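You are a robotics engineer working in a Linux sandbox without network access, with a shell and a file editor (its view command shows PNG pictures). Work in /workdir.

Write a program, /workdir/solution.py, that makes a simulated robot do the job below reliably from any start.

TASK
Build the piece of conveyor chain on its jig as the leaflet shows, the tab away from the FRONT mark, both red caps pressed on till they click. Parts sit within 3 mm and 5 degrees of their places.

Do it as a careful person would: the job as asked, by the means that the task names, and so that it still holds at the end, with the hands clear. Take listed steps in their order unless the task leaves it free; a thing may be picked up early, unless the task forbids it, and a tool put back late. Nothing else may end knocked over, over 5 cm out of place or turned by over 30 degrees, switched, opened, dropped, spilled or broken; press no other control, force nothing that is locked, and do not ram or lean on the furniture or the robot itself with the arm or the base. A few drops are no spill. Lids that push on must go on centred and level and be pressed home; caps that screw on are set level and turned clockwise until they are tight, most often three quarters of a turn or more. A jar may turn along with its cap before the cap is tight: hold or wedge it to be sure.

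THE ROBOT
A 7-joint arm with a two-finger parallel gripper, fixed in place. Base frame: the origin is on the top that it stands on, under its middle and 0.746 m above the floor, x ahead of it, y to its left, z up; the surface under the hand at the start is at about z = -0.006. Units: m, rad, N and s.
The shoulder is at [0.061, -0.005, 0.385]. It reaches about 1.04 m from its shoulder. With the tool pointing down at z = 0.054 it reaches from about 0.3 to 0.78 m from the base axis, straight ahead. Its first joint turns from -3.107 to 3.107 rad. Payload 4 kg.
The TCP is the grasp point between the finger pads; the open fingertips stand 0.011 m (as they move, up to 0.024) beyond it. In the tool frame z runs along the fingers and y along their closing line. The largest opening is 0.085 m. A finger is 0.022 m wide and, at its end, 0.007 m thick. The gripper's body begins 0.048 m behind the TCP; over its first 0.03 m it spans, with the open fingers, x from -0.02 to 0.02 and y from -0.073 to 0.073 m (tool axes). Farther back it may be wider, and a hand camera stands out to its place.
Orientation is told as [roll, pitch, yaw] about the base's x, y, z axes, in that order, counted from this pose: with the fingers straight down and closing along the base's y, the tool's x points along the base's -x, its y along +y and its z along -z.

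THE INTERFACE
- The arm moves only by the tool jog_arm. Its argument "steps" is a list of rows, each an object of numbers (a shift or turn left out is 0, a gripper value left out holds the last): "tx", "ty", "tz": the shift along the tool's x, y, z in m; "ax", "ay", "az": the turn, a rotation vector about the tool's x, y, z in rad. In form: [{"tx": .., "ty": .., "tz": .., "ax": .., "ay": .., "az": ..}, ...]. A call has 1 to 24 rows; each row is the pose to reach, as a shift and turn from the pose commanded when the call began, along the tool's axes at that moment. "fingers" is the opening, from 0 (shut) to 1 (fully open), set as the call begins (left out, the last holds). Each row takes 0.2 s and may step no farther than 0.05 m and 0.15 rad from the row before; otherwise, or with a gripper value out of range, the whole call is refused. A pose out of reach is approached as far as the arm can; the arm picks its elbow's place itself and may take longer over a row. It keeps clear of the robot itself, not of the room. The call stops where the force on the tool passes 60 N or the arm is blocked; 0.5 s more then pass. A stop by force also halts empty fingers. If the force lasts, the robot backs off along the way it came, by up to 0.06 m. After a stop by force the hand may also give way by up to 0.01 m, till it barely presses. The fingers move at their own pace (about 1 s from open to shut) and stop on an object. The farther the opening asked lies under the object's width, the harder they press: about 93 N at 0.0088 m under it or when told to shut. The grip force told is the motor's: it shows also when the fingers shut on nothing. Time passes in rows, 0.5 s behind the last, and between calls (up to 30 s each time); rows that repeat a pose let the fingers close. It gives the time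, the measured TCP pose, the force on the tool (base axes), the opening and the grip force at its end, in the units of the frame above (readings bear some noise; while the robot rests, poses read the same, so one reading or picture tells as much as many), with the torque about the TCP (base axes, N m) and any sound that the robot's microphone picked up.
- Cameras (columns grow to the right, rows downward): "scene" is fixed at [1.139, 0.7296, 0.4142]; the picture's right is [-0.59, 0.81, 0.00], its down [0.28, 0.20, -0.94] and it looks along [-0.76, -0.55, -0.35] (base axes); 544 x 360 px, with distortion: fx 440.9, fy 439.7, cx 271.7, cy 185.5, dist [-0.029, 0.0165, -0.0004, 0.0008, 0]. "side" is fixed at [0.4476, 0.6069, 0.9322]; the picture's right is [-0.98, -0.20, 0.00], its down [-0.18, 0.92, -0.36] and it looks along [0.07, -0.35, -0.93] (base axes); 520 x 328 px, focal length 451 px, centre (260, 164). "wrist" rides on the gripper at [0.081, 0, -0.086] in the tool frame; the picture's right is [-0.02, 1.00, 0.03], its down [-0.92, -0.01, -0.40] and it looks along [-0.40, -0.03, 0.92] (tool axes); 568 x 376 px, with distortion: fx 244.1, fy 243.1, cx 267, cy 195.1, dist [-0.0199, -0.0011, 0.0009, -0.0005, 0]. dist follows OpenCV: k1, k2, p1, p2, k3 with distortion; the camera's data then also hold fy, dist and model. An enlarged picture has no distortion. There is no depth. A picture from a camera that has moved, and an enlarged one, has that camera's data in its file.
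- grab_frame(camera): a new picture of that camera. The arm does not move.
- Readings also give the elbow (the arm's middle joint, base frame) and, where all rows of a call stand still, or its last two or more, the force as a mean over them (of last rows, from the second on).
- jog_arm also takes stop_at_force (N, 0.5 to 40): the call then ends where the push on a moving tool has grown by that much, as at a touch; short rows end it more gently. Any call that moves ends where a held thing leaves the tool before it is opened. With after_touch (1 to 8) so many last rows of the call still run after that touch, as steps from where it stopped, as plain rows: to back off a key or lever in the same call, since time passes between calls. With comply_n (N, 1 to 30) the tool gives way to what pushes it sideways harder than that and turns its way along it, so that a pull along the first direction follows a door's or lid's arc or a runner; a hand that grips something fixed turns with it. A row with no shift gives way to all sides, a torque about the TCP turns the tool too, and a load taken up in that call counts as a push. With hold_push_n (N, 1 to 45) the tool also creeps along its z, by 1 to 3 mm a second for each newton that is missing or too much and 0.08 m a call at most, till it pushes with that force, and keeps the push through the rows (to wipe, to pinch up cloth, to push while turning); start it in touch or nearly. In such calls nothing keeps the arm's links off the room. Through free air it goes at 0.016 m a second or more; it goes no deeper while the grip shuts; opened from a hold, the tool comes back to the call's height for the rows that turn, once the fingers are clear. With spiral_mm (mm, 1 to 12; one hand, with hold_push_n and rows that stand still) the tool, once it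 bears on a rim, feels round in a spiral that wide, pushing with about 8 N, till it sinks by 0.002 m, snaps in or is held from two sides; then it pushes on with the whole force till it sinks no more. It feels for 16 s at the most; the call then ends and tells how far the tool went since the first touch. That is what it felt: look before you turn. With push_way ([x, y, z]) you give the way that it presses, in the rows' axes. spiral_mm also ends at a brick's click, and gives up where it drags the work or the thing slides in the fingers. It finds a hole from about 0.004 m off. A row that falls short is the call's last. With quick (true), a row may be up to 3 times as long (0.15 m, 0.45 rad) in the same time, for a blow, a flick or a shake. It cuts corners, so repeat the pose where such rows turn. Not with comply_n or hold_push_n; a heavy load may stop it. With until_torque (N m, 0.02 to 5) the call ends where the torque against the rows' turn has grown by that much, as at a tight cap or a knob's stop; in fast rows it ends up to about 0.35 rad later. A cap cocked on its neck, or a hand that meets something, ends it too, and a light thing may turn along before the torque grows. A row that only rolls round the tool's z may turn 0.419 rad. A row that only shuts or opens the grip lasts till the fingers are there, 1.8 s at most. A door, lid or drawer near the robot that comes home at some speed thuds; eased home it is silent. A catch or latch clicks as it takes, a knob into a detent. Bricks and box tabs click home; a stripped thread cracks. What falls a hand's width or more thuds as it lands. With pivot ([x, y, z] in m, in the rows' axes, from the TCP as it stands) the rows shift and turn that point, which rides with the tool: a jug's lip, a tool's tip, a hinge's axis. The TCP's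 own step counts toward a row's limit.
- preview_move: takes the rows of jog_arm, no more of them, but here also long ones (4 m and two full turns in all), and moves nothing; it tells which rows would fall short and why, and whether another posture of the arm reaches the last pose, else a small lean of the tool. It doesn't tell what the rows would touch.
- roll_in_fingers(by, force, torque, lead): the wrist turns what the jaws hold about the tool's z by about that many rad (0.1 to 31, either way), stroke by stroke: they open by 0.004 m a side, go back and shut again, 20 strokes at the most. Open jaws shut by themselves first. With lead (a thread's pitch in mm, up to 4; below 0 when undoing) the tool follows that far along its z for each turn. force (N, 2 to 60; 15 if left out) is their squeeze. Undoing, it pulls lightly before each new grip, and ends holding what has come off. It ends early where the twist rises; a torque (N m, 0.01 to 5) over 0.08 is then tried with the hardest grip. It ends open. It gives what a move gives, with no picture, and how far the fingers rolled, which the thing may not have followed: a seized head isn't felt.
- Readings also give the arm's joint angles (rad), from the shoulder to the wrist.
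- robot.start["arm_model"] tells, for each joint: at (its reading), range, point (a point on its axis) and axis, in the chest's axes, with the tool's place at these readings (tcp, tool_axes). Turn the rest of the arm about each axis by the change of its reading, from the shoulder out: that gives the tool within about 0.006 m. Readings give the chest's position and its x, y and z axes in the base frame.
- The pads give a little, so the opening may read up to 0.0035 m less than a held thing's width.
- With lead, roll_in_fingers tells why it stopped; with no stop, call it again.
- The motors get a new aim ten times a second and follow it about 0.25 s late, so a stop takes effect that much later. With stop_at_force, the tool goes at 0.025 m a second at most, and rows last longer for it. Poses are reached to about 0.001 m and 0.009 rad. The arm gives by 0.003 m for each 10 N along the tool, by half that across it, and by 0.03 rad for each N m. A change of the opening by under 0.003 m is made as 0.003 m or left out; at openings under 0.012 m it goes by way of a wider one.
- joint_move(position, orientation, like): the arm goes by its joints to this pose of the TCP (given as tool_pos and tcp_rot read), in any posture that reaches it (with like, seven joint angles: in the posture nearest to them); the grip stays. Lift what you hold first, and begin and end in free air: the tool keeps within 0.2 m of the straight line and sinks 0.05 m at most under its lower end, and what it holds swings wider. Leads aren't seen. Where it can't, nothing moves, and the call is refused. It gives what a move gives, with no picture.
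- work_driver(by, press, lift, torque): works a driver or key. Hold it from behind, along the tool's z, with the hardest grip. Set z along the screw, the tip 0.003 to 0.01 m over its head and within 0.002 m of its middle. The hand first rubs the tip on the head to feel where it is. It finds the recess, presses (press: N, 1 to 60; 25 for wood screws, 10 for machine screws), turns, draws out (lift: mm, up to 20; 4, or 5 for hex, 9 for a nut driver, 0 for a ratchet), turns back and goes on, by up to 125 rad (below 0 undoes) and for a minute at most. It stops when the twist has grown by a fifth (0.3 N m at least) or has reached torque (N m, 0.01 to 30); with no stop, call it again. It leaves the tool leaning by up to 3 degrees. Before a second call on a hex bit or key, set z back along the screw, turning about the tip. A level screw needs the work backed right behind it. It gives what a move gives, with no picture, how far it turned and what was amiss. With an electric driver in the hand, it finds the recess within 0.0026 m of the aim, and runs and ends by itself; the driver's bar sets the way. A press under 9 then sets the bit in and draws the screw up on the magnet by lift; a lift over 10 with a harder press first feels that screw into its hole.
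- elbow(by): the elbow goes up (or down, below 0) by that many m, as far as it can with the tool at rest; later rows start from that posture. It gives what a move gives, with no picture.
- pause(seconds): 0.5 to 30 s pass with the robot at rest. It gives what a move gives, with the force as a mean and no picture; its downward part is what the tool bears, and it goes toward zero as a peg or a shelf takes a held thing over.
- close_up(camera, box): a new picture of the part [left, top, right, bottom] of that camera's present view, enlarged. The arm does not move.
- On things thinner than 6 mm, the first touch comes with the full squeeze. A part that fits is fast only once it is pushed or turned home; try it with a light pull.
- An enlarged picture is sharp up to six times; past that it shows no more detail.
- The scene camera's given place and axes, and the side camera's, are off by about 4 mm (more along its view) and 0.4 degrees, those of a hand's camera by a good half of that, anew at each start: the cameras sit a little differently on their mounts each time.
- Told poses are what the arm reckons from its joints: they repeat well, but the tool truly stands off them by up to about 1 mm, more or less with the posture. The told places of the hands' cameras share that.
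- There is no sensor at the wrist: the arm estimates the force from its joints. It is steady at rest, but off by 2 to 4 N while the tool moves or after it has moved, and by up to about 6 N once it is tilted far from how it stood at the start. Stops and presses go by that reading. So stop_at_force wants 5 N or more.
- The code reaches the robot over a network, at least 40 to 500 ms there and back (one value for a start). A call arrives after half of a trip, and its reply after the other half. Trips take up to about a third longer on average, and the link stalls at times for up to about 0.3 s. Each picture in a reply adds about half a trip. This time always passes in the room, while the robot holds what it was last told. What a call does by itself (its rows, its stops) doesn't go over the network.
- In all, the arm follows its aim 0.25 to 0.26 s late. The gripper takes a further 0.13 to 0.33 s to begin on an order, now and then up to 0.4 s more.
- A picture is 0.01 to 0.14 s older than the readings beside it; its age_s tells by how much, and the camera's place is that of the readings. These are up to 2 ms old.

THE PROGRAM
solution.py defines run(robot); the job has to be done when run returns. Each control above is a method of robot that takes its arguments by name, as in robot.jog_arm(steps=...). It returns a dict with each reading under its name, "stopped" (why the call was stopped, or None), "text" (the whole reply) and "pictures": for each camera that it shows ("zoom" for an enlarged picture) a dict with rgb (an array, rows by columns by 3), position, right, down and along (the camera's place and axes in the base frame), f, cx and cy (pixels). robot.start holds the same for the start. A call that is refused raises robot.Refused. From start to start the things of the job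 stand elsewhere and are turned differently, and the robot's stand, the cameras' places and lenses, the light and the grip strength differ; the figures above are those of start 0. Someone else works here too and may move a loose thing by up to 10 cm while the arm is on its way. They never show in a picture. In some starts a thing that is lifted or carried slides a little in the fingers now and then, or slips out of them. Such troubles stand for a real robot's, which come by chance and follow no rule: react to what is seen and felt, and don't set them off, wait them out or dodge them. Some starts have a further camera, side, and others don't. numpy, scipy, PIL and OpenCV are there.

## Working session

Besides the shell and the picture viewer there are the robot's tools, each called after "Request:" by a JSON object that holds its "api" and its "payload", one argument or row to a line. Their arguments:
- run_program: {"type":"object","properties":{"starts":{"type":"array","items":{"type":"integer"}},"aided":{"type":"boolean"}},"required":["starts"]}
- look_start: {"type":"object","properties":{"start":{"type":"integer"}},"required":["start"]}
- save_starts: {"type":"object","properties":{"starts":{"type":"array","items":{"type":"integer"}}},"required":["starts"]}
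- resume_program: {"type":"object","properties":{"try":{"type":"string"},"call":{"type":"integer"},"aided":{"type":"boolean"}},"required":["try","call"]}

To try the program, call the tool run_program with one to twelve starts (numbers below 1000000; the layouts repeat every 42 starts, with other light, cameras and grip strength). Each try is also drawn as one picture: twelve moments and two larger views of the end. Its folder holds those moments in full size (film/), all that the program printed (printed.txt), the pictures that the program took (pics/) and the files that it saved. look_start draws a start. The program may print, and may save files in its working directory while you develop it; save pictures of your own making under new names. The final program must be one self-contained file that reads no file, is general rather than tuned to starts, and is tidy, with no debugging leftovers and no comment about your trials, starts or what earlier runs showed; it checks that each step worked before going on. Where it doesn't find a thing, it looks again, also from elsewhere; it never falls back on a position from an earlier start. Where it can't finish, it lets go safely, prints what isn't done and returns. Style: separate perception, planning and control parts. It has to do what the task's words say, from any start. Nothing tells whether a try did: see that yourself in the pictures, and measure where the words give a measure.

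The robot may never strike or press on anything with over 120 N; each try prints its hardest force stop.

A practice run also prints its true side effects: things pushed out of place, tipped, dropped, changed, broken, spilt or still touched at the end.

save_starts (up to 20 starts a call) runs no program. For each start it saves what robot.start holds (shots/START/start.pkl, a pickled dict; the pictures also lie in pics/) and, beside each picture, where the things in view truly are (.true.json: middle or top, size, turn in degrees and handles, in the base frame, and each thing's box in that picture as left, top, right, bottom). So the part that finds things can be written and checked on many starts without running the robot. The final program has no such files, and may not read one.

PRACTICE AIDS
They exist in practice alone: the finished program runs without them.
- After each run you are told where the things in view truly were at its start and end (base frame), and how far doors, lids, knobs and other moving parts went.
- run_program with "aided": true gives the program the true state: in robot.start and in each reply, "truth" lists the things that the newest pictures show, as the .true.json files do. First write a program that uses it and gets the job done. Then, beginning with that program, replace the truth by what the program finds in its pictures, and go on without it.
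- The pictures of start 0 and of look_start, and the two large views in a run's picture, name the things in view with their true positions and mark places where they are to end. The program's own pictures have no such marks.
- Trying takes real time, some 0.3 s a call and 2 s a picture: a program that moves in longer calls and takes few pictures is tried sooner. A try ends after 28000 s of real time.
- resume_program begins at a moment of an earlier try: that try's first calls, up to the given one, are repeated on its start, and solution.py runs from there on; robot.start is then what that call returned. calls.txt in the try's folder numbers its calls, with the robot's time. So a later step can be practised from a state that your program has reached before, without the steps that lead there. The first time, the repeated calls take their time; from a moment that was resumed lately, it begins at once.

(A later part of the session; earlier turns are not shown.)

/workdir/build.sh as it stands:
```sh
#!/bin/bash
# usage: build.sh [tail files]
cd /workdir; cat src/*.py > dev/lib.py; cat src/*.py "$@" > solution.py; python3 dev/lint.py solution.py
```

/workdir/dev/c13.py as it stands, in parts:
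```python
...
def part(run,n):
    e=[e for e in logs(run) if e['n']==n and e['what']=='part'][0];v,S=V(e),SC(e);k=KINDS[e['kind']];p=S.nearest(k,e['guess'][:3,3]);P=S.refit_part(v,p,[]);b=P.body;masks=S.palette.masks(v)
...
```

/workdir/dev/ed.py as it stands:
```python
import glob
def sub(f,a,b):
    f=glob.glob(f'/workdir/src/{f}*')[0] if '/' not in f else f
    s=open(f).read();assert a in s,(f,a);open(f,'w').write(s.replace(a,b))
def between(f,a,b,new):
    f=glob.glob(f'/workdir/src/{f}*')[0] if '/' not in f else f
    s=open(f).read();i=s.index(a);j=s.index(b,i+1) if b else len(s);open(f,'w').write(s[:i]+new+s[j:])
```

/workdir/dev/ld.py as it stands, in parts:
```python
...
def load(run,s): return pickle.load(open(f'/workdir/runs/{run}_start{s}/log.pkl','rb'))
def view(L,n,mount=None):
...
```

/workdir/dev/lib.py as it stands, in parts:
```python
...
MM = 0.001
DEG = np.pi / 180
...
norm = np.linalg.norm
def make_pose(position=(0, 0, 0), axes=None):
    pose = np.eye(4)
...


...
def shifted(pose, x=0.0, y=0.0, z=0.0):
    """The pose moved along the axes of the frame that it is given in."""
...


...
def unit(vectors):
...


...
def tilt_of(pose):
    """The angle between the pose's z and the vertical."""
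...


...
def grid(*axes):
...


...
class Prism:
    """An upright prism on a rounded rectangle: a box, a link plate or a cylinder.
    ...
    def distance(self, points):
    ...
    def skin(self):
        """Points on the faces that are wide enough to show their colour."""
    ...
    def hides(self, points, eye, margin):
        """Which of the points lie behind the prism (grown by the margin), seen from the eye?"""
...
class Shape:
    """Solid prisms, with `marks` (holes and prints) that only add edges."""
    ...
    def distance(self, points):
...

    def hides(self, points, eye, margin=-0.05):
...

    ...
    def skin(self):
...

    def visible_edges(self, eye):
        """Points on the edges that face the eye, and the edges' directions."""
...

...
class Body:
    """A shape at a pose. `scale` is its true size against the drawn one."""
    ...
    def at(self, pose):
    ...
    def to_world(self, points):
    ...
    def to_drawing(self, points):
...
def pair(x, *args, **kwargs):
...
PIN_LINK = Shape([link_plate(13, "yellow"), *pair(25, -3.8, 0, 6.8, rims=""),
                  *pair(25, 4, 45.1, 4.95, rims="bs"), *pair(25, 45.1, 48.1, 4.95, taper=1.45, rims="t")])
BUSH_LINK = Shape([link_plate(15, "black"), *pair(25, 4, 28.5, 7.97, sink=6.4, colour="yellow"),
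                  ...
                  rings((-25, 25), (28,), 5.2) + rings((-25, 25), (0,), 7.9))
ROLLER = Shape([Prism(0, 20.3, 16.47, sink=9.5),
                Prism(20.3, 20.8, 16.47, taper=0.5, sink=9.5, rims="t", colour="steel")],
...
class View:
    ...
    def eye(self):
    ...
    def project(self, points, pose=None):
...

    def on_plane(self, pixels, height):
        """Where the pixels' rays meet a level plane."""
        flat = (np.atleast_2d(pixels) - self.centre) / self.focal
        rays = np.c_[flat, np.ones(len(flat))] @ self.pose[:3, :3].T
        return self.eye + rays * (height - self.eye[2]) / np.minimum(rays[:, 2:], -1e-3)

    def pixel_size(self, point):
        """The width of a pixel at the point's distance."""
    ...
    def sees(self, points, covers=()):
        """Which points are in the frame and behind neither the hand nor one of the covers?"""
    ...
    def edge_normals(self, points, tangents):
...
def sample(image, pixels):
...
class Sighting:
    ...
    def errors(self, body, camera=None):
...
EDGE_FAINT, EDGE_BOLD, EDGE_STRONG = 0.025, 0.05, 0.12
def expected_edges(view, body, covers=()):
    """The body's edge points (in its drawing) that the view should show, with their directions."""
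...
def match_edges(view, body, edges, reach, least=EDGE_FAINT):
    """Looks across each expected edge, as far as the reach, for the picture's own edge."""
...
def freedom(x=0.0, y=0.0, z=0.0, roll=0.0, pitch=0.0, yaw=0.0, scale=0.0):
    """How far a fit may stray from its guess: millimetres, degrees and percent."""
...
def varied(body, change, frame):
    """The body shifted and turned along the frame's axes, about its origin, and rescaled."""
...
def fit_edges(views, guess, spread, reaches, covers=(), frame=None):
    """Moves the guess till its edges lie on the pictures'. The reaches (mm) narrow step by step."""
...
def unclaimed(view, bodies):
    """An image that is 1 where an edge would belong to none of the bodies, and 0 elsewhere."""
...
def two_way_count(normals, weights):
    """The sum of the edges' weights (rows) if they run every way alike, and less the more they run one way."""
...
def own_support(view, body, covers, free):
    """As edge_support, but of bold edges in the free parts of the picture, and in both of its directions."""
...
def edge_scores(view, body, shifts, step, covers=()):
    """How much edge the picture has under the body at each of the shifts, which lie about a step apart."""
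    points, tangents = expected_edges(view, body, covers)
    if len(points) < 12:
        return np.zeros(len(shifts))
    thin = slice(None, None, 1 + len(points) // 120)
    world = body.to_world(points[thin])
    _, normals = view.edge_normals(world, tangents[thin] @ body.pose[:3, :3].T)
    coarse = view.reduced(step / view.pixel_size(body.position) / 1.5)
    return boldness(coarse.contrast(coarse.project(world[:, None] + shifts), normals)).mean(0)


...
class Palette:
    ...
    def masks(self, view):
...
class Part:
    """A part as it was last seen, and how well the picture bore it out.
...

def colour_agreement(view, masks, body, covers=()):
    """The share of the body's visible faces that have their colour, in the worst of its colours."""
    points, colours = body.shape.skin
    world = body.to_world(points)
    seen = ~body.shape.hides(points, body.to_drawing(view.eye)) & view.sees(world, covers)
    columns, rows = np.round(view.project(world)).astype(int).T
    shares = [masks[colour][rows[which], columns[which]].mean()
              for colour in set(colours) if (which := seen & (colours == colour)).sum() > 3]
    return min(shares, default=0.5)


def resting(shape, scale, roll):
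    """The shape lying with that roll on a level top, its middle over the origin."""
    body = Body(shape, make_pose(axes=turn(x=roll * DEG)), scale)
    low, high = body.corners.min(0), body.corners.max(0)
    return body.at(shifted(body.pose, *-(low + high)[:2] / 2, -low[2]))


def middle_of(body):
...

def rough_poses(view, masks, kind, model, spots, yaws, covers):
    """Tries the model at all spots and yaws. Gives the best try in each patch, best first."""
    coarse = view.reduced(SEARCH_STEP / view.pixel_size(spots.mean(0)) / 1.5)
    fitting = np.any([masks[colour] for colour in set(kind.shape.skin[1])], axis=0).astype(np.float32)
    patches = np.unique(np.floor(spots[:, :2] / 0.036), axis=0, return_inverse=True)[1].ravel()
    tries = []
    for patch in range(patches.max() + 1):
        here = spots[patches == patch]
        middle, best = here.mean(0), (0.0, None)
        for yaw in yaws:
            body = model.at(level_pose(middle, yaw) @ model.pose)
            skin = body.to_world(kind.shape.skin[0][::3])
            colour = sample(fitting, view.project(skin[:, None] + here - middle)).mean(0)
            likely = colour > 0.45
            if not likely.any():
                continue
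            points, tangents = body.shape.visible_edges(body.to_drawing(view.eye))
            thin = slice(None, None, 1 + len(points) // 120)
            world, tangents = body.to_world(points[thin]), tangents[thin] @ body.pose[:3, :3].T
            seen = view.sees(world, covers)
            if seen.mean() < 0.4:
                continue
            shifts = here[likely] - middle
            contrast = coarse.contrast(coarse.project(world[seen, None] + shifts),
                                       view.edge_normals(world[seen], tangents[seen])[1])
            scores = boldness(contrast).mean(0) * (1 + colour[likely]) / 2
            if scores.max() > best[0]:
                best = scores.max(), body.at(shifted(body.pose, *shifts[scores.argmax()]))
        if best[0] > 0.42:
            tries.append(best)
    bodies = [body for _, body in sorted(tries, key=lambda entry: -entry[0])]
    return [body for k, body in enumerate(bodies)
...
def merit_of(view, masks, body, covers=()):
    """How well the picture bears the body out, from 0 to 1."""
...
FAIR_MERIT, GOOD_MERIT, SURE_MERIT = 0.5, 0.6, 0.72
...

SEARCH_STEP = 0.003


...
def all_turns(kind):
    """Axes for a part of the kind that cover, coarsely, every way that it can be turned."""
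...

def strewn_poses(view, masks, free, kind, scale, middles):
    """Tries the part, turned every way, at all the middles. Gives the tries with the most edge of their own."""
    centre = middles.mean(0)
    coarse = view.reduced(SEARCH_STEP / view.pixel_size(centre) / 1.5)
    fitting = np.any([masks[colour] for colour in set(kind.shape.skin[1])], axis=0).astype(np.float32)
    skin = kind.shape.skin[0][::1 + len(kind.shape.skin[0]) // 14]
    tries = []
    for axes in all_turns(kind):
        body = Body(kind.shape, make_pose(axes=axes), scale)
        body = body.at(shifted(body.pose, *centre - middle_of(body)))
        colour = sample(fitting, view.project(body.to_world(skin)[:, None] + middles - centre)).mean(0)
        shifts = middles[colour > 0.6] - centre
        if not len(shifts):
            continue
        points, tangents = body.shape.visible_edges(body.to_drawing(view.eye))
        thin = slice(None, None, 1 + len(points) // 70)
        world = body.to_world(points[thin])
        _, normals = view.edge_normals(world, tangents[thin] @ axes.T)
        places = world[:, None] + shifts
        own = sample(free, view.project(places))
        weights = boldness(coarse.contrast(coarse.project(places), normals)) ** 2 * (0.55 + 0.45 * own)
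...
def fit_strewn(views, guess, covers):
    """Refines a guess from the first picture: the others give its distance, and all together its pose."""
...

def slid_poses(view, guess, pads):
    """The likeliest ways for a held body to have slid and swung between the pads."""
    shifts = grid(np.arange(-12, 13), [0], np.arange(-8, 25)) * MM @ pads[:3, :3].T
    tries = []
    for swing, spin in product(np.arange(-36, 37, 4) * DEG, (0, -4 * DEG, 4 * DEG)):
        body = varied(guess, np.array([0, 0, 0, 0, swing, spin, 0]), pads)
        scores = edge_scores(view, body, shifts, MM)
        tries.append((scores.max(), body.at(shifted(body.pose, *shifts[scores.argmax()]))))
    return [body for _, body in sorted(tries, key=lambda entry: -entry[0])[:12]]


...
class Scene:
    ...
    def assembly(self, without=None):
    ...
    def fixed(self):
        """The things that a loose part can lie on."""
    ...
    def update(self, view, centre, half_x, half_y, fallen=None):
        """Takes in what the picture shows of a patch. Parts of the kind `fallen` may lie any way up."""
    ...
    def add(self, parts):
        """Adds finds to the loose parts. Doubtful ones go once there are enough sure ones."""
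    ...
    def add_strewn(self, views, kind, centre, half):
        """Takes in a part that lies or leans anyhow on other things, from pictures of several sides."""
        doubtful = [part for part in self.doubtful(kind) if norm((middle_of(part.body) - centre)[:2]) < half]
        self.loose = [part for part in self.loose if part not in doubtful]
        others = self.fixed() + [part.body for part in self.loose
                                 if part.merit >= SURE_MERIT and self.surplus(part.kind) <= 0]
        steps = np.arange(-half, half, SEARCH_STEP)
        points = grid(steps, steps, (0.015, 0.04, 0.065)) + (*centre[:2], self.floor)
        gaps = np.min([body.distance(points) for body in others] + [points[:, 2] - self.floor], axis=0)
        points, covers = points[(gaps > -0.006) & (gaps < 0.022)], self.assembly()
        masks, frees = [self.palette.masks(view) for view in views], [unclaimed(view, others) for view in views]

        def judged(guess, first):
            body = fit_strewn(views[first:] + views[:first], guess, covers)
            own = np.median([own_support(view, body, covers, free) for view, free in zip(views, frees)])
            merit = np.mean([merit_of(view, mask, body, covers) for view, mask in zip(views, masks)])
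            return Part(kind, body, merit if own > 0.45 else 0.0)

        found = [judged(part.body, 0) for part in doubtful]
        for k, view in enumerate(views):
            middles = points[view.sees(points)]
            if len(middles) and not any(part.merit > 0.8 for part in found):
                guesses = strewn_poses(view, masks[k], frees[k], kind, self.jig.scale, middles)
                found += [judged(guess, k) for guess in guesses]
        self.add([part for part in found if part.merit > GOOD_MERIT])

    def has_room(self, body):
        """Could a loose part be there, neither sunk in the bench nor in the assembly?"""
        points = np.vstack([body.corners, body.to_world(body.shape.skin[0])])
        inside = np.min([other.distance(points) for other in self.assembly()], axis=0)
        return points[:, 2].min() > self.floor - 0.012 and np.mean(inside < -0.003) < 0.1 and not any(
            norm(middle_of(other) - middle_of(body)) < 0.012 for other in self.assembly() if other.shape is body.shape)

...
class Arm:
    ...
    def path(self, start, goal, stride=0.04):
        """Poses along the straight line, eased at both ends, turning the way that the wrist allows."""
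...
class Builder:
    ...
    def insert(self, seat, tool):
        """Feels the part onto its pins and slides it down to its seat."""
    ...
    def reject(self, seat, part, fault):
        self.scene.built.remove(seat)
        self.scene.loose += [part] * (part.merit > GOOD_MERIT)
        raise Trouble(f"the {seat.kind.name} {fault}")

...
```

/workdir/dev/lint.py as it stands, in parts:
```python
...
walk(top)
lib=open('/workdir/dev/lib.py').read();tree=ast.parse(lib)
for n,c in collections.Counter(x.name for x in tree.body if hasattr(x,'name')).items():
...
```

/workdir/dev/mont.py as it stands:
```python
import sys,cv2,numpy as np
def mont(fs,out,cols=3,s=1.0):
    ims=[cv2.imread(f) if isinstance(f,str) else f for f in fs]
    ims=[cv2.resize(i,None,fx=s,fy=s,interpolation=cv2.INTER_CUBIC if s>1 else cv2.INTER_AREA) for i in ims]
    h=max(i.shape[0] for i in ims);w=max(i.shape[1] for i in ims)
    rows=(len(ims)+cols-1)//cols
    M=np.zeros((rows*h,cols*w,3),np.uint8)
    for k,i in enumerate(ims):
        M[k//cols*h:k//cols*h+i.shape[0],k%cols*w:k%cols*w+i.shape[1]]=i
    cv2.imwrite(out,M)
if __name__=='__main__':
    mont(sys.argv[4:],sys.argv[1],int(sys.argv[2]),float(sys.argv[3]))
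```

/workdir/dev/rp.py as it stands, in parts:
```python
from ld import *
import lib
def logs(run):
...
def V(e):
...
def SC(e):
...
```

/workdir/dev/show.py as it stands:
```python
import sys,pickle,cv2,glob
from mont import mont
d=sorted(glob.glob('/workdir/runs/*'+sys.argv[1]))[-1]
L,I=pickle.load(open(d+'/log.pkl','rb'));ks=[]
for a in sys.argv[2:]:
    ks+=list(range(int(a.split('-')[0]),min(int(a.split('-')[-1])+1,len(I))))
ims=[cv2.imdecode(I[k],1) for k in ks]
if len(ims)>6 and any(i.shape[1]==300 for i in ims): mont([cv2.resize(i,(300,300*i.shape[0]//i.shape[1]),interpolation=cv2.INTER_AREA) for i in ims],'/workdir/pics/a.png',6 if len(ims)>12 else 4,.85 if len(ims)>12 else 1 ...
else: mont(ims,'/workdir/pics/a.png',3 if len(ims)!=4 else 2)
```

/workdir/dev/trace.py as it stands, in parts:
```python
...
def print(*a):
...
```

```bash
cd /workdir && cat > /tmp/e3.py <<'EOF'
import sys;sys.path.insert(0,'/workdir/dev')
from ed import *
sub('80','self.scene.loose += [part] * (part.merit > GOOD_MERIT)','if part.merit > GOOD_MERIT:\n            self.scene.loose.append(part)')
between('40','def colour_agreement(','def resting(','''def shown_skin(body, eye):
    """Points on the faces that show their colour to the eye, and the colours. Steel sides only mirror the bench."""
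    points, colours = body.shape.skin
    world = body.to_world(points)
    upward = body.distance(world + (0, 0, MM)) > 0.6 * MM
    shown = ~body.shape.hides(points, body.to_drawing(eye)) & (upward | (colours != "steel"))
    return world[shown], colours[shown]


def colour_agreement(view, masks, body, covers=()):
    """The share of the body's visible faces that have their colour, in the worst of its colours."""
    points, colours = shown_skin(body, view.eye)
    seen = view.sees(points, covers)
    columns, rows = np.round(view.project(points)).astype(int).T
    shares = [masks[colour][rows[which], columns[which]].mean()
              for colour in set(colours) if (which := seen & (colours == colour)).sum() > 3]
    return min(shares, default=0.5)


def colour_scores(view, masks, body, shifts):
    """A quick measure of the colour agreement at each of the shifts."""
    points, colours = shown_skin(body, view.eye)
    thin = slice(None, None, 1 + len(points) // 14)
    pixels = view.project(points[thin, None] + shifts)
    hits = [sample(masks[colour].view(np.uint8), row[None])[0] for colour, row in zip(colours[thin], pixels)]
    return np.mean(hits, axis=0) if hits else np.zeros(len(shifts))


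''')
sub('40','''    fitting = np.any([masks[colour] for colour in set(kind.shape.skin[1])], axis=0).astype(np.float32)
''','')
sub('40','''            skin = body.to_world(kind.shape.skin[0][::3])
            colour = sample(fitting, view.project(skin[:, None] + here - middle)).mean(0)
''','''            colour = colour_scores(view, masks, body, here - middle)
''')
sub('40','''    skin = kind.shape.skin[0][::1 + len(kind.shape.skin[0]) // 14]
''','')
sub('40','''        colour = sample(fitting, view.project(body.to_world(skin)[:, None] + middles - centre)).mean(0)
        shifts = middles[colour > 0.6] - centre
''','''        shifts = middles[colour_scores(view, masks, body, middles - centre) > 0.6] - centre
''')
sub('40','rough_poses(view, masks, kind, ','rough_poses(view, masks, ')
sub('20','ROLLER = Shape([Prism(0, 20.3, 16.47, sink=9.5),','ROLLER = Shape([Prism(0, 20.3, 16.47, sink=9.5, colour="steel"),')
sub('20','''*pair(25, 4, 45.1, 4.95, rims="bs"), *pair(25, 45.1''','''*pair(25, 4, 45.1, 4.95, rims="bs", colour="steel"),
                  *pair(25, 45.1''')
EOF
python3 /tmp/e3.py; ./build.sh dev/trace.py dev/drop.py; cd dev; cat > c17.py <<'EOF'
# single-view detection of dropped parts
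from rp import *
import time
cv2.setNumThreads(1)
G=pickle.load(open('/tmp/gt.pkl','rb'));C={};K=lib.KINDS
sel=[int(a) for a in sys.argv[2:]] or [g for g in range(len(G)) if g not in(8,22)]
for g in sel[int(sys.argv[1])::2]:
    run,k,pose,idx=G[g];L=C.get(run) or C.setdefault(run,logs(run));out=[];t=time.time()
    for i in idx:
        e=L[i]
        if e['what']!='update': continue
        S=SC(e);v=V(e);b=Body(K[k].shape,pose,S.jig.scale);c,hx,hy,_=e['args'];d=np.abs((middle_of(b)-c)@S.jig.pose[:3,:3])
        if v.sees(b.corners).mean()<.9 or d[0]>hx or d[1]>hy: continue
        S.loose=old=[p for p in SC(L[idx[0]]).loose]
        lib.KINDS=(K[k],);S.update(v,c,hx,hy,K[k]);lib.KINDS=K
        new=[p for p in S.loose if all(norm(middle_of(p.body)-middle_of(o.body))>.005 for o in old)]
        hit=[p for p in new if np.abs(b.distance(p.body.corners)).max()<.004]
        out.append(('%2d'%(99*hit[0].merit) if hit else '--')+''.join('(%d)'%(99*p.merit) for p in new if p not in hit))
        if len(out)==3: break
    print(g,K[k].name[:3],'t%d'%(tilt_of(pose)/DEG),'z%d'%S.jig.to_drawing(middle_of(b))[2],*out,'%ds'%(time.time()-t),end=' | ',flush=True)
EOF
(timeout 570 python3 c17.py 0 > /tmp/a0.txt 2>&1 & timeout 570 python3 c17.py 1 > /tmp/a1.txt 2>&1; wait); cat /tmp/a0.txt /tmp/a1.txt
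```

```text
Traceback (most recent call last):
  File "/workdir/dev/c17.py", line 6, in <module>
    sel=[int(a) for a in sys.argv[2:]] or [g for g in range(len(G)) if g not in(8,22)]
                         ^^^
NameError: name 'sys' is not defined. Did you forget to import 'sys'?
Traceback (most recent call last):
  File "/workdir/dev/c17.py", line 6, in <module>
    sel=[int(a) for a in sys.argv[2:]] or [g for g in range(len(G)) if g not in(8,22)]
                         ^^^
NameError: name 'sys' is not defined. Did you forget to import 'sys'?
```

```bash
cd /workdir/dev; sed -i 's/^import lib$/import lib,sys,time/' rp.py; cat > two.sh <<'EOF'
#!/bin/bash
cd /workdir/dev; export OMP_NUM_THREADS=1 OPENBLAS_NUM_THREADS=1; f=$1; shift
python3 $f 0 "$@" > /tmp/a0.txt 2>&1 & python3 $f 1 "$@" > /tmp/a1.txt 2>&1; wait; cat /tmp/a0.txt /tmp/a1.txt
EOF
chmod +x two.sh; ./two.sh c17.py
```

```text
0 bus t0 z14 88 82 8s | 2 pin t101 z9 70(79)(55) 75(89) --(80) 17s | 4 cap t0 z72 -- -- -- 1s | 6 bus t29 z25 --(67) --(73)(49) --(49) 27s | 9 tab t0 z11 88 94 14s | 11 rol t90 z16 77 62 4s | 13 rol t0 z22 77 76 8s | 15 rol t0 z44 --(82) --(68) 8s | 17 pin t34 z30 --(58) -- -- 36s | 19 bus t105 z11 71 84 12s | 21 rol t0 z10 90 --(78) 6s | 24 inn t3 z-1 --(87) --(90) 2s | 26 rol t2 z43 -- -- --(63) 13s | 28 bus t0 z14 93 80 11s | 30 rol t85 z19 --(55) --(59) --(64)(55) 17s | 32 rol t0 z10 82 74 5s | 34 cap t0 z20 90 85 3s | 36 bus t105 z11 -- 92 14s | 38 bus t106 z11 --(52) 6s | 40 rol t0 z10 91 78 8s | 42 inn t9 z8 --(79) --(74) 5s | 44 bus t105 z11 66 90 18s | 46 bus t0 z14 85 77 10s | 48 cap t90 z8 86 --(63) 2s | 50 bus t0 z14 89 88 21s | 1 bus t106 z11 79 --(82) --(78) 43s | 3 rol t0 z10 84 87 93 12s | 5 cap t180 z8 73 85 91 3s | 7 rol t0 z10 88 77 6s | 10 rol t0 z10 90 73 8s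 | 12 rol t23 z15 --(75) --(59) 8s | 14 bus t105 z11 --(86)(58) 75 --(88)(59) 39s | 16 cap t90 z8 81 -- 2s | 18 pin t69 z19 -- -- -- 6s | 20 bus t0 z14 86 88 11s | 23 inn t0 z18 94 92 3s | 25 bus t7 z74 --(64) --(53) 25s | 27 rol t0 z10 79 74 6s | 29 rol t0 z10 89 90(50) 90(61)(50) 16s | 31 bus t0 z26 81 79 13s | 33 rol t0 z10 91 65 2s | 35 pin t0 z52 87 -- 13s | 37 rol t0 z10 89 --(81) 8s | 39 bus t0 z14 83 77 11s | 41 rol t0 z10 81 69 8s | 43 pin t101 z9 --(65) 69(61) -- 12s | 45 rol t89 z27 -- --(72) --(60) 16s | 47 rol t0 z43 --(80) --(50) --(82) 15s | 49 bus t105 z11 69 88 20s | 51 rol t90 z16 --(58) -- --(57) 19s | 
```

```bash
cd /workdir/dev; cat > c18.py <<'EOF'
# three-view detection of dropped parts
from rp import *
cv2.setNumThreads(1)
G=pickle.load(open('/tmp/gt.pkl','rb'));C={};K=lib.KINDS
sel=[int(a) for a in sys.argv[2:]] or [g for g in range(len(G)) if g not in(8,22)]
sp=lib.strewn_poses;GS=[]
def sp2(*a): r=sp(*a);GS.append(r);return r
lib.strewn_poses=sp2
for g in sel[int(sys.argv[1])::2]:
    run,k,pose,idx=G[g];L=C.get(run) or C.setdefault(run,logs(run));out=[];t=time.time()
    for i in [i for i in idx if L[i]['what']=='strewn'][::3]:
        e=L[i];S=SC(e);vs=[V(x) for x in L[i:i+3]];b=Body(K[k].shape,pose,S.jig.scale);_,c,h=e['args'];cov=S.assembly()
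        if np.abs(middle_of(b)-c)[:2].max()>h: continue
        S.loose=old=[p for p in SC(L[idx[0]]).loose];GS.clear()
        b=fit_edges(vs,b,freedom(3,3,3,5,5,5),(3,2,1,.6),cov,make_pose(middle_of(b)))
        gt='gt%d/%d'%(99*np.mean([merit_of(v,S.palette.masks(v),b,cov) for v in vs]),99*np.median([own_support(v,b,cov,unclaimed(v,S.fixed())) for v in vs]))
        S.add_strewn(vs,K[k],c,h);err=lambda o:np.abs(b.distance(o.corners)).max()/MM
        new=[p for p in S.loose if all(norm(middle_of(p.body)-middle_of(o.body))>.005 for o in old)]
        out.append('['+gt+' g'+','.join('%d'%min(map(err,r),default=99) for r in GS)+' '+' '.join('%d@%d'%(99*p.merit,err(p.body)) for p in new)+']')
        if len(out)==2: break
    if out: print(g,K[k].name[:3],'t%d'%(tilt_of(pose)/DEG),'z%d'%S.jig.to_drawing(middle_of(b))[2],*out,'%ds'%(time.time()-t),flush=True)
EOF
./two.sh c18.py
```

```text
2 pin t101 z7 [gt75/66 g10,10,9 76@0] [gt74/63 g11,37,10 73@3] 87s
4 cap t0 z73 [gt89/90 g10,10,10 59@4] [gt94/96 g10,10,10 ] 37s
6 bus t29 z25 [gt88/86 g17,14 88@0] 31s
15 rol t0 z43 [gt76/82 g7,12,14 74@1] 20s
19 bus t105 z11 [gt78/78 g7,6,5 78@0] 27s
26 rol t2 z43 [gt69/75 g8,9,9 71@2] 21s
30 rol t85 z17 [gt52/50 g3,3,3 ] [gt39/35 g5,4,4 ] 41s
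36 bus t105 z10 [gt83/84 g8 80@0] 10s
40 rol t0 z9 [gt67/68 g5,5,10 68@0] 15s
42 inn t9 z8 [gt83/84 g14 83@0] 8s
44 bus t105 z11 [gt77/71 g5,6,4 77@0] 28s
1 bus t106 z11 [gt81/85 g8 81@0] [gt81/78 g6 81@0] 29s
3 rol t0 z10 [gt87/89 g5 88@0] 6s
12 rol t23 z15 [gt76/75 g1,2,2 77@0] 20s
14 bus t105 z11 [gt77/66 g5,15,5 77@0] [gt74/66 g8,17,5 74@0] 74s
18 pin t69 z19 [gt70/69 g5,9,5 70@0] 25s
25 bus t7 z73 [gt78/78 g13,13,13 79@0] 33s
29 rol t0 z10 [gt90/91 g4 90@0] 7s
35 pin t0 z52 [gt87/85 g13 87@0] 9s
43 pin t101 z7 [gt74/64 g9,9,9 ] [gt72/59 g10,11,13 71@0] 52s
45 rol t89 z28 [gt70/66 g13,11,13 60@1] [gt74/70 g14,13,15 67@0] 41s
47 rol t0 z43 [gt70/68 g12,6,6 68@0] [gt72/71 g12,11,6 72@0] 43s
49 bus t105 z10 [gt83/76 g6 83@0] 9s
51 rol t90 z16 [gt77/66 g8,4,10 ] 20s
```

```bash
cd /workdir/dev; cat > c19.py <<'EOF'
from rp import *
from mont import mont
G=pickle.load(open('/tmp/gt.pkl','rb'));K=lib.KINDS
def crop(v,b,cov,size=200):
    e=expected_edges(v,b,cov);m=match_edges(v,b,e,.4*MM);ok=np.abs(m.errors(b))<max(1,.25*MM/v.pixel_size(b.position))
    u=v.project(b.corners);c=(u.min(0)+u.max(0))/2;h=max(np.ptp(u,axis=0).max()*.7,10);k=size/2/h
    im=cv2.warpAffine(v.rgb[:,:,::-1],np.array([[k,0,size/2-k*c[0]],[0,k,size/2-k*c[1]]]),(size,size),flags=cv2.INTER_CUBIC)
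    for P,col in ((e[0],(0,0,255)),(m.points[ok],(255,255,0))):
        for p in v.project(b.to_world(P)): cv2.circle(im,tuple(int(a) for a in np.round(((p-c)*k+size/2)*8)),7,col,-1,cv2.LINE_AA,3)
    return im
if __name__=='__main__':
  ims=[]
  for g in map(int,sys.argv[1:]):
    run,k,pose,idx=G[g];L=logs(run)
    for i in [i for i in idx if L[i]['what']=='strewn'][::3]:
        e=L[i];S=SC(e);vs=[V(x) for x in L[i:i+3]];b=Body(K[k].shape,pose,S.jig.scale);_,c,h=e['args'];cov=S.assembly()
        if np.abs(middle_of(b)-c)[:2].max()>h: continue
        b=fit_edges(vs,b,freedom(3,3,3,5,5,5),(3,2,1,.6),cov,make_pose(middle_of(b)));err=lambda o:np.abs(b.distance(o.corners)).max()/MM
        R=[]
        def fs(v,gs,cv): r=fit_strewn(v,gs,cv);R.append((gs,r,v[0]));return r
        lib.fit_strewn=fs;S.add_strewn(vs,K[k],c,h)
        near=[(a,r) for a,r,v in R if norm(np.cross(middle_of(a)-middle_of(b),unit(middle_of(b)-v.eye)))<.008]
        print(g,'half',h,'px %.2f'%(vs[0].pixel_size(b.position)/MM),len(R),['%d>%d'%(err(a),err(r)) for a,r in near],S.has_room(b))
        best=min((r for _,r,_ in R),key=err)
        ims+=[crop(v,b,cov) for v in vs]+[crop(v,best,cov) for v in vs];break
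  mont(ims,'/workdir/pics/a.png',6)
EOF
python3 c19.py 4 51 43 30 45
```

```text
4 half 0.09 px 0.59 96 ['10>5', '10>3', '10>4', '37>4', '10>4', '35>4', '36>4', '35>4', '61>32', '63>35', '14>4', '37>8', '38>8', '37>18', '37>29', '13>3', '12>4', '10>4', '36>6', '62>58', '64>36', '13>8', '64>32', '67>89', '65>87', '67>35', '64>33', '66>77', '66>81', '10>3', '10>4', '12>4', '13>4', '13>5', '14>4', '13>4', '12>4', '66>35', '38>4', '37>5', '65>35', '37>12', '38>3', '65>35', '37>5', '65>37'] True
51 half 0.04 px 0.38 97 ['12>13', '8>8', '17>17', '17>17', '11>12', '12>12', '10>12', '13>12', '10>11', '4>4', '7>6', '10>9', '11>10', '12>12', '6>5', '17>15', '14>11', '17>16', '11>12'] True
43 half 0.04 px 0.48 97 ['18>15', '19>12', '28>40', '18>17', '17>11', '9>4', '18>8', '9>12', '18>25', '28>24', '9>17', '18>29', '10>7', '26>41', '27>24', '14>27', '10>8', '18>13', '18>29', '27>23', '13>22', '9>5', '29>29', '19>17', '21>15'] True
30 half 0.04 px 0.46 97 ['11>12', '3>2', '3>2', '3>1', '3>0', '11>10', '8>4', '8>5', '15>16', '17>15', '4>0', '3>2', '3>2', '4>0', '8>5', '8>4', '7>6', '10>2', '3>0', '6>0', '3>2', '5>2', '5>2', '5>0', '5>4', '12>9'] True
45 half 0.04 px 0.36 97 ['13>12', '14>17', '14>32', '15>11', '13>9', '13>7', '11>1', '13>10', '14>10', '13>14', '13>11', '11>9', '15>17', '15>14', '13>40', '14>14', '15>13', '13>8', '15>15', '14>13', '17>17', '15>13', '17>17', '13>7'] True
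```

View /workdir/pics/a.png

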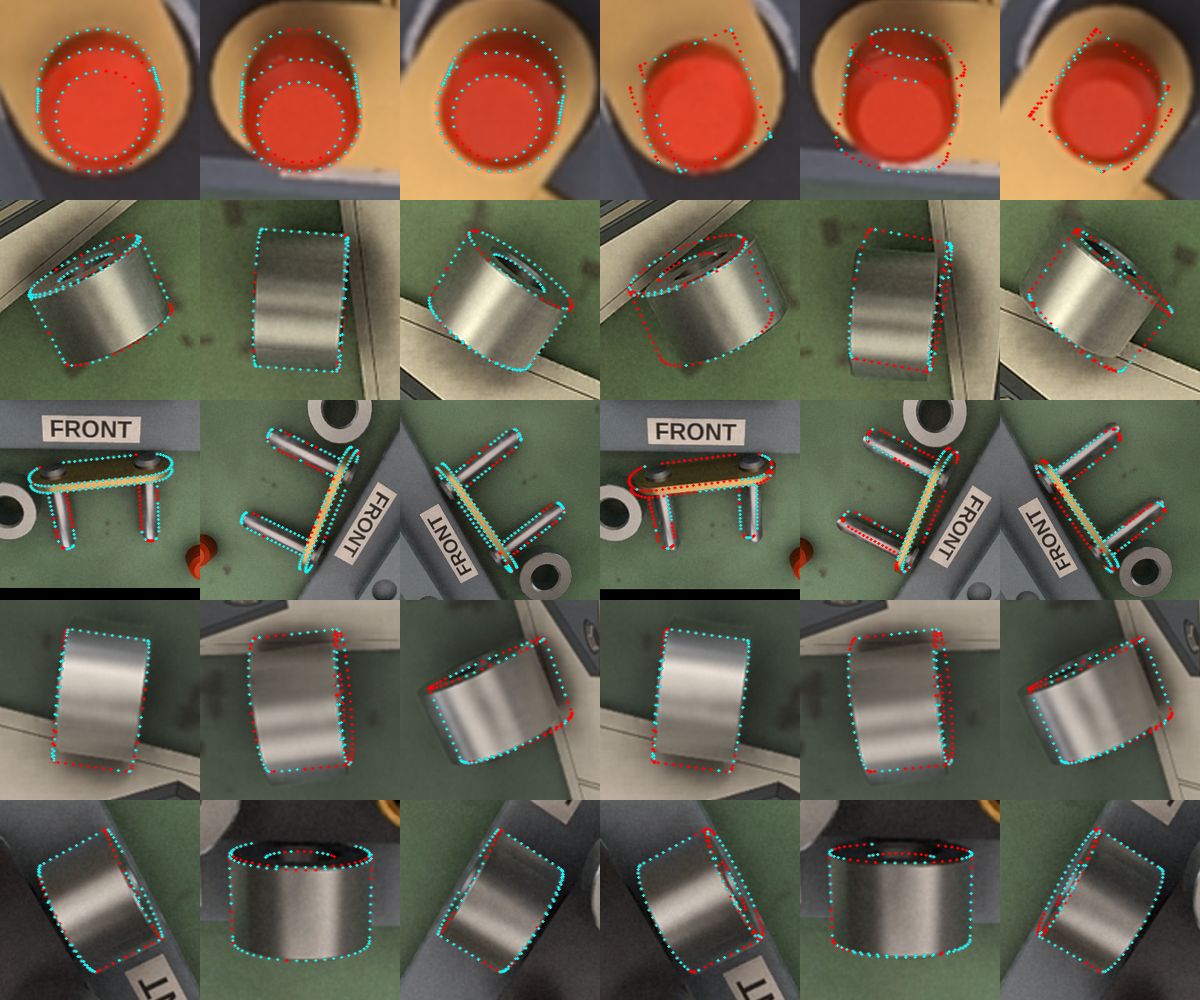

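```bash
cd /workdir && cat > /tmp/e4.py <<'EOF'
import sys;sys.path.insert(0,'/workdir/dev')
from ed import *
sub('30','''    def on_plane(self''','''    def project_shifted(self, points, shifts):
        """The pixels of the points (rows) at each of the shifts (columns)."""
        lens = self.pose[:3, :3] @ np.r_[np.eye(2, 3) * self.focal[:, None], [(*self.centre, 1)]]
        rays, steps = ((points - self.eye) @ lens).astype(np.float32), (shifts @ lens).astype(np.float32)
        columns, rows, depths = (rays[:, k, None] + steps[..., k] for k in range(3))
        return np.dstack([columns / depths, rows / depths])

    def on_plane(self''')
sub('30','coarse.project(world[:, None] + shifts)','coarse.project_shifted(world, shifts)')
sub('40','view.project(points[thin, None] + shifts)','view.project_shifted(points[thin], shifts)')
sub('40','coarse.project(world[seen, None] + shifts)','coarse.project_shifted(world[seen], shifts)')
between('40','def strewn_poses(','def slid_poses(','''class Sketch:
    """The edges in a view that belong to no known thing, as the distance to the nearest one of each direction."""

    DIRECTIONS = 12

    def __init__(self, view, masks, known):
        self.view, self.masks, self.free = view, masks, unclaimed(view, known)
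        x, y = view.gradients
        xx, xy, yy = (cv2.GaussianBlur((a * b).sum(2), (0, 0), 1) for a, b in ((x, x), (x, y), (y, y)))
        angles, strength = np.arctan2(2 * xy, xx - yy) / 2, np.sqrt(np.hypot(2 * xy, xx - yy))
        pixels, across = np.dstack(np.meshgrid(*map(np.arange, view.size))), np.dstack([np.cos(angles), np.sin(angles)])
        beside = np.maximum(sample(strength, pixels + across), sample(strength, pixels - across))
        edges = (strength > np.maximum(beside, 0.7 * EDGE_FAINT)) & (self.free > 0)
        self.distances = np.array([
            cv2.distanceTransform((~edges | (np.abs(np.sin(angles - angle)) > 0.26)).view(np.uint8), cv2.DIST_L2, 3)
            for angle in np.arange(self.DIRECTIONS) * np.pi / self.DIRECTIONS])

    def outline(self, body, count, covers=None):
        """About so many of the body's edge points, with their normals in the picture."""
        points, tangents = (body.shape.visible_edges(body.to_drawing(self.view.eye)) if covers is None
                            else expected_edges(self.view, body, covers))
        thin = slice(None, None, 1 + len(points) // count)
        world = body.to_world(points[thin])
        return world, self.view.edge_normals(world, tangents[thin] @ body.pose[:3, :3].T)[1]

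    def closeness(self, points, normals, shifts, reach):
        """How near the outline lies to edges of its own direction at each shift: from 0, beyond the reach, to 1."""
        if len(points) < 8:
            return np.zeros(shifts.shape[-2])
        pixels = (self.view.project_shifted(points, shifts) + 0.5).astype(np.int32)
        columns, rows = (np.clip(pixels[..., k], 0, self.view.size[k] - 1) for k in range(2))
        directions = np.round(np.arctan2(normals[:, 1:], normals[:, :1]) / np.pi * self.DIRECTIONS).astype(int)
        gaps = self.distances[directions % self.DIRECTIONS, rows, columns] * self.view.pixel_size(points.mean(0))
        whole = max(two_way_count(normals, np.ones(len(points))), 0.7 * len(points))
        return two_way_count(normals, np.maximum(1 - gaps / reach, 0)) / whole


def strewn_poses(sketches, kind, scale, middles):
    """Tries the part, turned every way, at all the middles. Gives the tries that all sketches bear out best."""
    centre, tries, kept = middles.mean(0), [], []
    for axes in all_turns(kind):
        body = Body(kind.shape, make_pose(axes=axes), scale)
        body = body.at(shifted(body.pose, *centre - middle_of(body)))
        shifts, misses = middles - centre, np.zeros(len(middles))
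        for sketch, limit in zip(sketches, (0.9, 1.1, 1.3)):
            misses += 1 - colour_scores(sketch.view, sketch.masks, body, shifts)
            shifts, misses = shifts[misses < limit], misses[misses < limit]
        if not len(shifts):
            continue
        scores = sum(sketch.closeness(*sketch.outline(body, 60), shifts, 0.004) for sketch in sketches) - 0.3 * misses
        for _ in range(2):
            best = shifts[scores.argmax()]
            tries.append((scores.max(), best, body))
            scores[norm(shifts - best, axis=1) < 0.015] = -1
    for _, shift, body in sorted(tries, key=lambda entry: -entry[0]):
        if len(kept) < 48 and sum(norm(other - shift) < 0.015 for other, _ in kept) < 20:
            kept.append((shift, body))
    return [body.at(shifted(body.pose, *shift)) for shift, body in kept]


def shaken(sketches, body, covers):
    """Shakes the body, ever more gently, toward where it fits the sketches best. Gives that fit and the body."""
    random, radius = np.random.default_rng(0), norm(body.corners - middle_of(body), axis=1).mean()
    for reach in np.array([4, 4, 3.2, 2.6, 2.1, 1.7, 1.4, 1.2]) * MM:
        changes = random.normal(size=(300, 6)) * reach * np.r_[0.4, 0.4, 0.8, np.array([0.8, 0.8, 0.5]) / radius]
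        middle, scores = middle_of(body), 0
        for sketch in sketches:
            points, normals = sketch.outline(body, 100, covers)
            shifts = changes[:, :3] + np.cross(changes[:, 3:], points[:, None] - middle)
            scores = scores + sketch.closeness(points, normals, shifts, reach)
        body = varied(body, np.r_[changes[np.argsort(-scores)[:6]].mean(0), 0], make_pose(middle))
    return scores.max(), body


def find_strewn(sketches, kind, guesses, covers):
    """The parts that the guesses lead to and that the sketches, taken from several sides, bear out."""
    found = []
    for _, body in sorted((shaken(sketches, guess, covers) for guess in guesses), key=lambda fit: -fit[0])[:12]:
        body = fit_edges([sketch.view for sketch in sketches], body, freedom(3, 3, 5, 8, 8, 8), (1.2, 0.8, 0.6),
                         covers, make_pose(middle_of(body)))
        merit = np.mean([merit_of(sketch.view, sketch.masks, body, covers) for sketch in sketches])
        own = np.median([own_support(sketch.view, body, covers, sketch.free) for sketch in sketches])
        if merit > FAIR_MERIT and own > 0.42:
            found.append(Part(kind, body, merit))
    return found


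''')
sub('40','''    points, colours = shown_skin(body, view.eye)
    thin = slice(None, None, 1 + len(points) // 14)
    pixels = view.project_shifted(points[thin], shifts)
    hits = [sample(masks[colour].view(np.uint8), row[None])[0] for colour, row in zip(colours[thin], pixels)]
    return np.mean(hits, axis=0) if hits else np.zeros(len(shifts))
''','''    points, colours = shown_skin(body, view.eye)
    if not len(points) or not len(shifts):
        return np.full(len(shifts), 0.5)
    thin = slice(None, None, 1 + len(points) // 14)
    rows = zip(colours[thin], view.project_shifted(points[thin], shifts))
    return np.mean([sample(masks[colour].view(np.uint8), pixels[None])[0] for colour, pixels in rows], axis=0)
''')
between('45','''        steps = np.arange(-half, half, SEARCH_STEP)
''','    def has_room(','''        sketches = [Sketch(view, self.palette.masks(view), others) for view in views]
        steps = np.arange(-half, half, SEARCH_STEP)
        middles = grid(steps, steps, np.arange(0.003, 0.1, 0.006)) + (*centre[:2], self.floor)
        gaps = np.min([body.distance(middles) for body in others] + [middles[:, 2] - self.floor], axis=0)
        middles = middles[(gaps > -0.006) & (gaps < 0.027)]
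        for sketch in sketches:
            middles = middles[near_colour(sketch.view, sketch.masks, kind, middles)]
        guesses = strewn_poses(sketches, kind, self.jig.scale, middles[:30000]) if len(middles) else []
        self.add(find_strewn(sketches, kind, guesses + [part.body for part in doubtful], self.assembly()))

''')
sub('40','''SEARCH_STEP = 0.003
''','''def near_colour(view, masks, kind, points):
    """Which of the points have some of the kind's colours about them in the picture?"""
    mask = np.any([masks[colour] for colour in set(kind.shape.skin[1])], axis=0).astype(np.float32)
    width = int(np.clip(0.03 * view.focal[0] / view.eye[2], 4, 120))
    columns, rows = np.clip(view.project(points), 0, view.size - 1).astype(int).T
    return cv2.blur(mask, (2 * width, 2 * width) if kind.period else (width, width))[rows, columns] > 0.06


SEARCH_STEP = 0.003
''')
EOF
python3 /tmp/e4.py; ./build.sh dev/trace.py dev/drop.py; dev/two.sh c18.py
```

```text
2 pin t101 z7 [gt75/66 g7 75@0] [gt74/63 g9 71@1] 27s
4 cap t0 z73 [gt89/90 g1 90@0] [gt94/96 g2 94@0] 14s
6 bus t29 z25 [gt88/86 g9 88@0] 20s
15 rol t0 z43 [gt76/82 g8 76@0] 9s
19 bus t105 z11 [gt78/78 g3 78@0] 11s
26 rol t2 z43 [gt69/75 g4 70@0] 7s
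30 rol t85 z17 [gt52/50 g3 63@3] [gt39/35 g3 61@4] 13s
36 bus t105 z10 [gt83/84 g6 83@0] 13s
40 rol t0 z9 [gt67/68 g1 67@0] 6s
42 inn t9 z8 [gt83/84 g10 83@0] 10s
44 bus t105 z11 [gt77/71 g4 78@0] 11s
1 bus t106 z11 [gt81/85 g4 81@0] [gt81/78 g4 81@0] 44s
3 rol t0 z10 [gt87/89 g5 88@0] 7s
12 rol t23 z15 [gt76/75 g1 77@0] 7s
14 bus t105 z11 [gt77/66 g7 77@0] [gt74/66 g8 75@0] 31s
18 pin t69 z19 [gt70/69 g5 70@0] 10s
25 bus t7 z73 [gt78/78 g6 79@0] 17s
29 rol t0 z10 [gt90/91 g2 90@0] 7s
35 pin t0 z52 [gt87/85 g3 87@0] 14s
43 pin t101 z7 [gt74/64 g9 75@0] [gt72/59 g7 71@0] 20s
45 rol t89 z28 [gt70/66 g3 71@0] [gt74/70 g1 70@0] 14s
47 rol t0 z43 [gt70/68 g6 69@0] [gt72/71 g6 72@0] 19s
49 bus t105 z10 [gt83/76 g4 85@0] 12s
51 rol t90 z16 [gt77/66 g2 78@0] 7s
```

```bash
cd /workdir/dev; grep -A1 "grasp at" ../runs/019_start19/trace.txt | tail -41 | grep -v '^--' | cut -c1-100 | head -8; echo; sed -n '/== tab plate/,$p' ../runs/019_start46/trace.txt | grep -v "update\|jig #\|seated" | cut -c1-130 | head -24; echo; sed -n '/== inner plate -50/,$p' ../runs/019_start48/trace.txt | grep -v "update\|jig #" | cut -c1-130; python3 show.py 019_start48 157-170 176-179 192-197
```

```text
  grasp at [0.3, 0.425, 0.016] lean 0 twist 0.3 w 29.8 open 36 held [0.0, 0.0, 24.0] 
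    jog t=868 {'stop_at_force': 8} lag [0.1, 0.2, 5.0] F [1.0, -1.0, -0.0] open 36.3 stopped in row 
  grasp at [0.3, 0.425, 0.016] lean 0 twist -2.8 w 29.8 open 36 held [-0.0, 0.0, 23.7] 
    jog t=906 {'stop_at_force': 8} lag [-0.2, -0.8, 5.1] F [-1.0, -2.0, 1.0] open 35.5 stopped in ro
  grasp at [0.3, 0.425, 0.016] lean 0 twist 0.3 w 29.8 open 36 held [-0.0, 0.0, 23.5] 
    jog t=945 {'stop_at_force': 8} lag [0.3, -0.2, 5.2] F [0.0, 0.0, 2.0] open 36.3 stopped in row 1
  grasp at [0.301, 0.425, 0.016] lean 0 twist -2.8 w 29.8 open 36 held [0.0, -0.0, 23.5] 
    jog t=984 {'stop_at_force': 8} lag [0.4, 0.8, 5.0] F [1.0, -2.0, 2.0] open 35.5 stopped in row 1

== tab plate 0  t=1652 real 4044
  pregrasp #142 0.81 [0.1, -0.1, 0.4] [0.3, -0.5, 0.0]
  grasp at [0.702, 0.374, 0.037] lean 11 twist -0.4 w 3.8 open 17 held [-5.2, 19.5, 33.1] 
  held #143 False 0.96 [-0.3, -0.1, 0.3] [0.1, -0.2, 0.1]
  opening 3.8
  DROP at [4.0, 5.0, 98.0]
  RECOVER <run_path>.Trouble: dropped tab plate on purpose
  pregrasp #149 0.89 [0.4, -0.4, 0.1] [-0.0, -0.0, 0.3]
  grasp at [0.479, 0.251, 0.023] lean 0 twist -1.0 w 27.1 open 40 held [-30.1, 0.0, 14.6] 
  held #150 False 0.74 [-0.3, -0.1, -0.0] [0.1, -0.0, -0.3]
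  held #151 True 0.81 [0.9, -0.3, 9.0] [0.5, 24.9, 1.5]
  opening 27.3
  RECOVER <run_path>.Trouble: the tab plate has to be laid down first
  LAY DOWN
  pregrasp #157 0.84 [-0.0, 0.1, -0.0] [0.0, -0.0, 0.0]
  grasp at [0.546, 0.028, 0.023] lean 0 twist -0.5 w 27.1 open 40 held [-30.1, -0.0, 14.6] 
  held #158 False 0.23 [0.1, -0.1, -0.0] [-0.0, 0.6, -0.1]
  held #159 True 0.86 [1.9, -0.4, 7.9] [0.6, 23.6, 1.7]
  opening 27.3
  RECOVER <run_path>.Trouble: the tab plate has to be laid down first
  LAY DOWN
  pregrasp #165 0.46 [-0.3, 0.1, 0.4] [0.0, -0.0, -0.0]
  RECOVER <run_path>.Trouble: the tab plate is no longer where it was seen
    jog t=1825 {} lag [-17.3, 9.8, -18.0] F [1.0, 1.0, -1.0] open 44.8   t: 1824.8

== inner plate -50  t=2243 real 4697
  pregrasp #166 0.98 [-0.3, 0.1, 0.3] [0.0, 0.0, 0.1]
  grasp at [0.69, 0.211, 0.036] lean 0 twist 0.6 w 31.1 open 44 held [0.0, 0.0, 23.7] 
  held #167 False 0.94 [-0.0, -0.1, 0.2] [-0.0, 0.1, 0.2]
  opening 31.2
  held #169 False 0.93 [-0.1, 0.0, 0.1] [-0.0, -0.0, 0.0]
    jog t=2293 {'hold_push_n': 10, 'spiral_mm': 3} lag [-2.1, 0.3, -0.1] F [-2.0, -3.0, 1.0] open 31.2 stopped in row 4: it sank a
  in [-1.9, 0.1, 0.2]
  seated #170 0.90 [-0.4, 0.9, 1.0] [-1.3, -0.6, 0.2]
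== inner plate 50  t=2299 real 4788
  pregrasp #172 0.98 [0.3, 1.3, -0.1] [0.0, 0.0, -0.1]
  grasp at [0.736, 0.172, 0.036] lean 0 twist 0.7 w 31.1 open 44 held [0.0, 0.0, 23.4] 
  held #173 False 0.95 [0.2, -0.1, 0.3] [0.0, 0.1, 0.2]
  opening 31.2
  DROP at [149.0, -45.0, 70.0]
  RECOVER <run_path>.Trouble: dropped inner plate on purpose
  seated #177 0.86 [0.1, -0.2, 0.7] [0.3, 1.0, -0.0]
  seated #178 0.74 [0.2, -0.4, 1.1] [0.5, 0.2, -0.0]
  seated #179 0.92 [-0.3, 0.7, 1.0] [-0.6, -0.1, 0.3]
  NUDGE
    jog t=2371 {'fingers': 0.0} lag [-0.2, -0.2, -0.7] F [-0.0, 0.0, 0.0] open 0.0   
    jog t=2375 {} lag [0.2, 0.0, 0.2] F [-2.0, -0.0, 0.0] open 0.0   
    jog t=2377 {'stop_at_force': 7} lag [0.4, -0.2, 5.6] F [1.0, 1.0, 3.0] open 0.0 stopped in row 10: the force on the tool chang
    jog t=2379 {'stop_at_force': 7} lag [2.1, -0.2, 5.6] F [0.0, 1.0, 2.0] open 0.0 stopped in row 5: the force on the tool change
    jog t=2382 {'stop_at_force': 22} lag [1.9, 0.3, -0.1] F [2.0, 2.0, -0.0] open 0.0   
  RECOVER <run_path>.Trouble: the fingers can't get at the inner plate
  strewn log250 1s [('#181', '0.88 t7', [136.0, -65.0, 7.0])]
  seated #184 0.81 [0.1, -0.6, -0.2] [0.7, -0.1, 0.0]
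  seated #185 0.84 [0.1, -0.9, -0.4] [0.7, 0.3, 0.0]
  seated #186 0.81 [-0.7, 0.3, 0.5] [1.0, 0.4, 0.2]
  pregrasp #187 0.92 [0.3, -0.6, 0.8] [0.0, 0.0, -0.1]
  grasp at [0.681, 0.131, 0.027] lean 10 twist -2.2 w 31.1 open 40 held [0.1, 0.0, 24.6] 
  held #188 False 0.96 [0.3, 0.1, 0.7] [0.1, -0.1, -0.5]
  opening 31.2
  held #190 False 0.91 [-0.2, -0.0, 0.2] [0.1, -0.2, 0.0]
    jog t=2472 {'hold_push_n': 10, 'spiral_mm': 3} lag [1.5, 0.9, -0.5] F [-2.0, -0.0, 1.0] open 31.2 stopped in row 4: it sank an
  in [1.5, 0.9, -0.1]
  seated #191 0.68 [0.4, 0.1, -0.8] [-0.1, 0.6, -0.7]
== tab plate 0  t=2478 real 5020
  pregrasp #193 0.73 [0.2, 0.5, 0.0] [0.3, 0.0, -0.1]
  grasp at [0.709, 0.268, 0.035] lean 1 twist 0.2 w 4.0 open 17 held [-2.5, -20.8, 31.8] 
  held #194 False 0.91 [0.1, -0.1, 0.2] [-0.1, -0.2, 0.3]
  opening 4.1
  held #196 False 0.90 [0.0, -0.0, -0.0] [0.0, 0.4, 0.2]
  in [0.3, 0.2, 0.8]
  seated #197 0.72 [0.5, -0.0, -0.2] [0.2, 1.0, -0.2]
== cap -25  t=2529 real 5087
  pregrasp #199 1.00 [-0.1, 0.1, -0.1] [0.0, 0.0, 0.0]
  grasp at [0.595, 0.017, 0.024] lean 0 twist -1.9 w 17.6 open 31 held [-0.0, -0.0, 28.2] 
  held #200 False 0.94 [-0.3, -0.2, -0.1] [-0.1, -0.3, -0.0]
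  opening 17.6
  DROP at [-10.0, -59.0, 62.0]
  RECOVER <run_path>.Trouble: dropped cap on purpose
  seated #204 0.75 [-0.0, 0.1, 0.6] [1.1, -0.1, 0.4]
  pregrasp #205 0.95 [0.3, 0.4, -0.4] [0.0, 0.0, 1.5]
  grasp at [0.599, 0.053, 0.024] lean 25 twist -0.0 w 17.6 open 31 held [-9.6, 0.0, 25.9] 
  held #206 False 0.99 [0.1, -0.1, 0.1] [0.0, 0.3, -0.4]
  opening 17.6
  RECOVER <run_path>.Trouble: the cap has to be laid down first
  LAY DOWN
    jog t=2605 {} lag [-6.8, -8.2, 0.7] F [-10.0, -19.0, 0.0] open 26.7   
    jog t=2606 {} lag [-3.0, -1.3, 0.3] F [5.0, 12.0, -1.0] open 27.2   
  seated #210 0.68 [2.0, 1.0, 6.9] [-4.4, 6.8, -0.4]
  seated #212 0.58 [1.6, 0.2, 7.8] [1.5, 5.8, 0.3]
  seated #214 0.59 [0.1, 0.5, 2.4] [-3.7, 0.1, 0.2]
```

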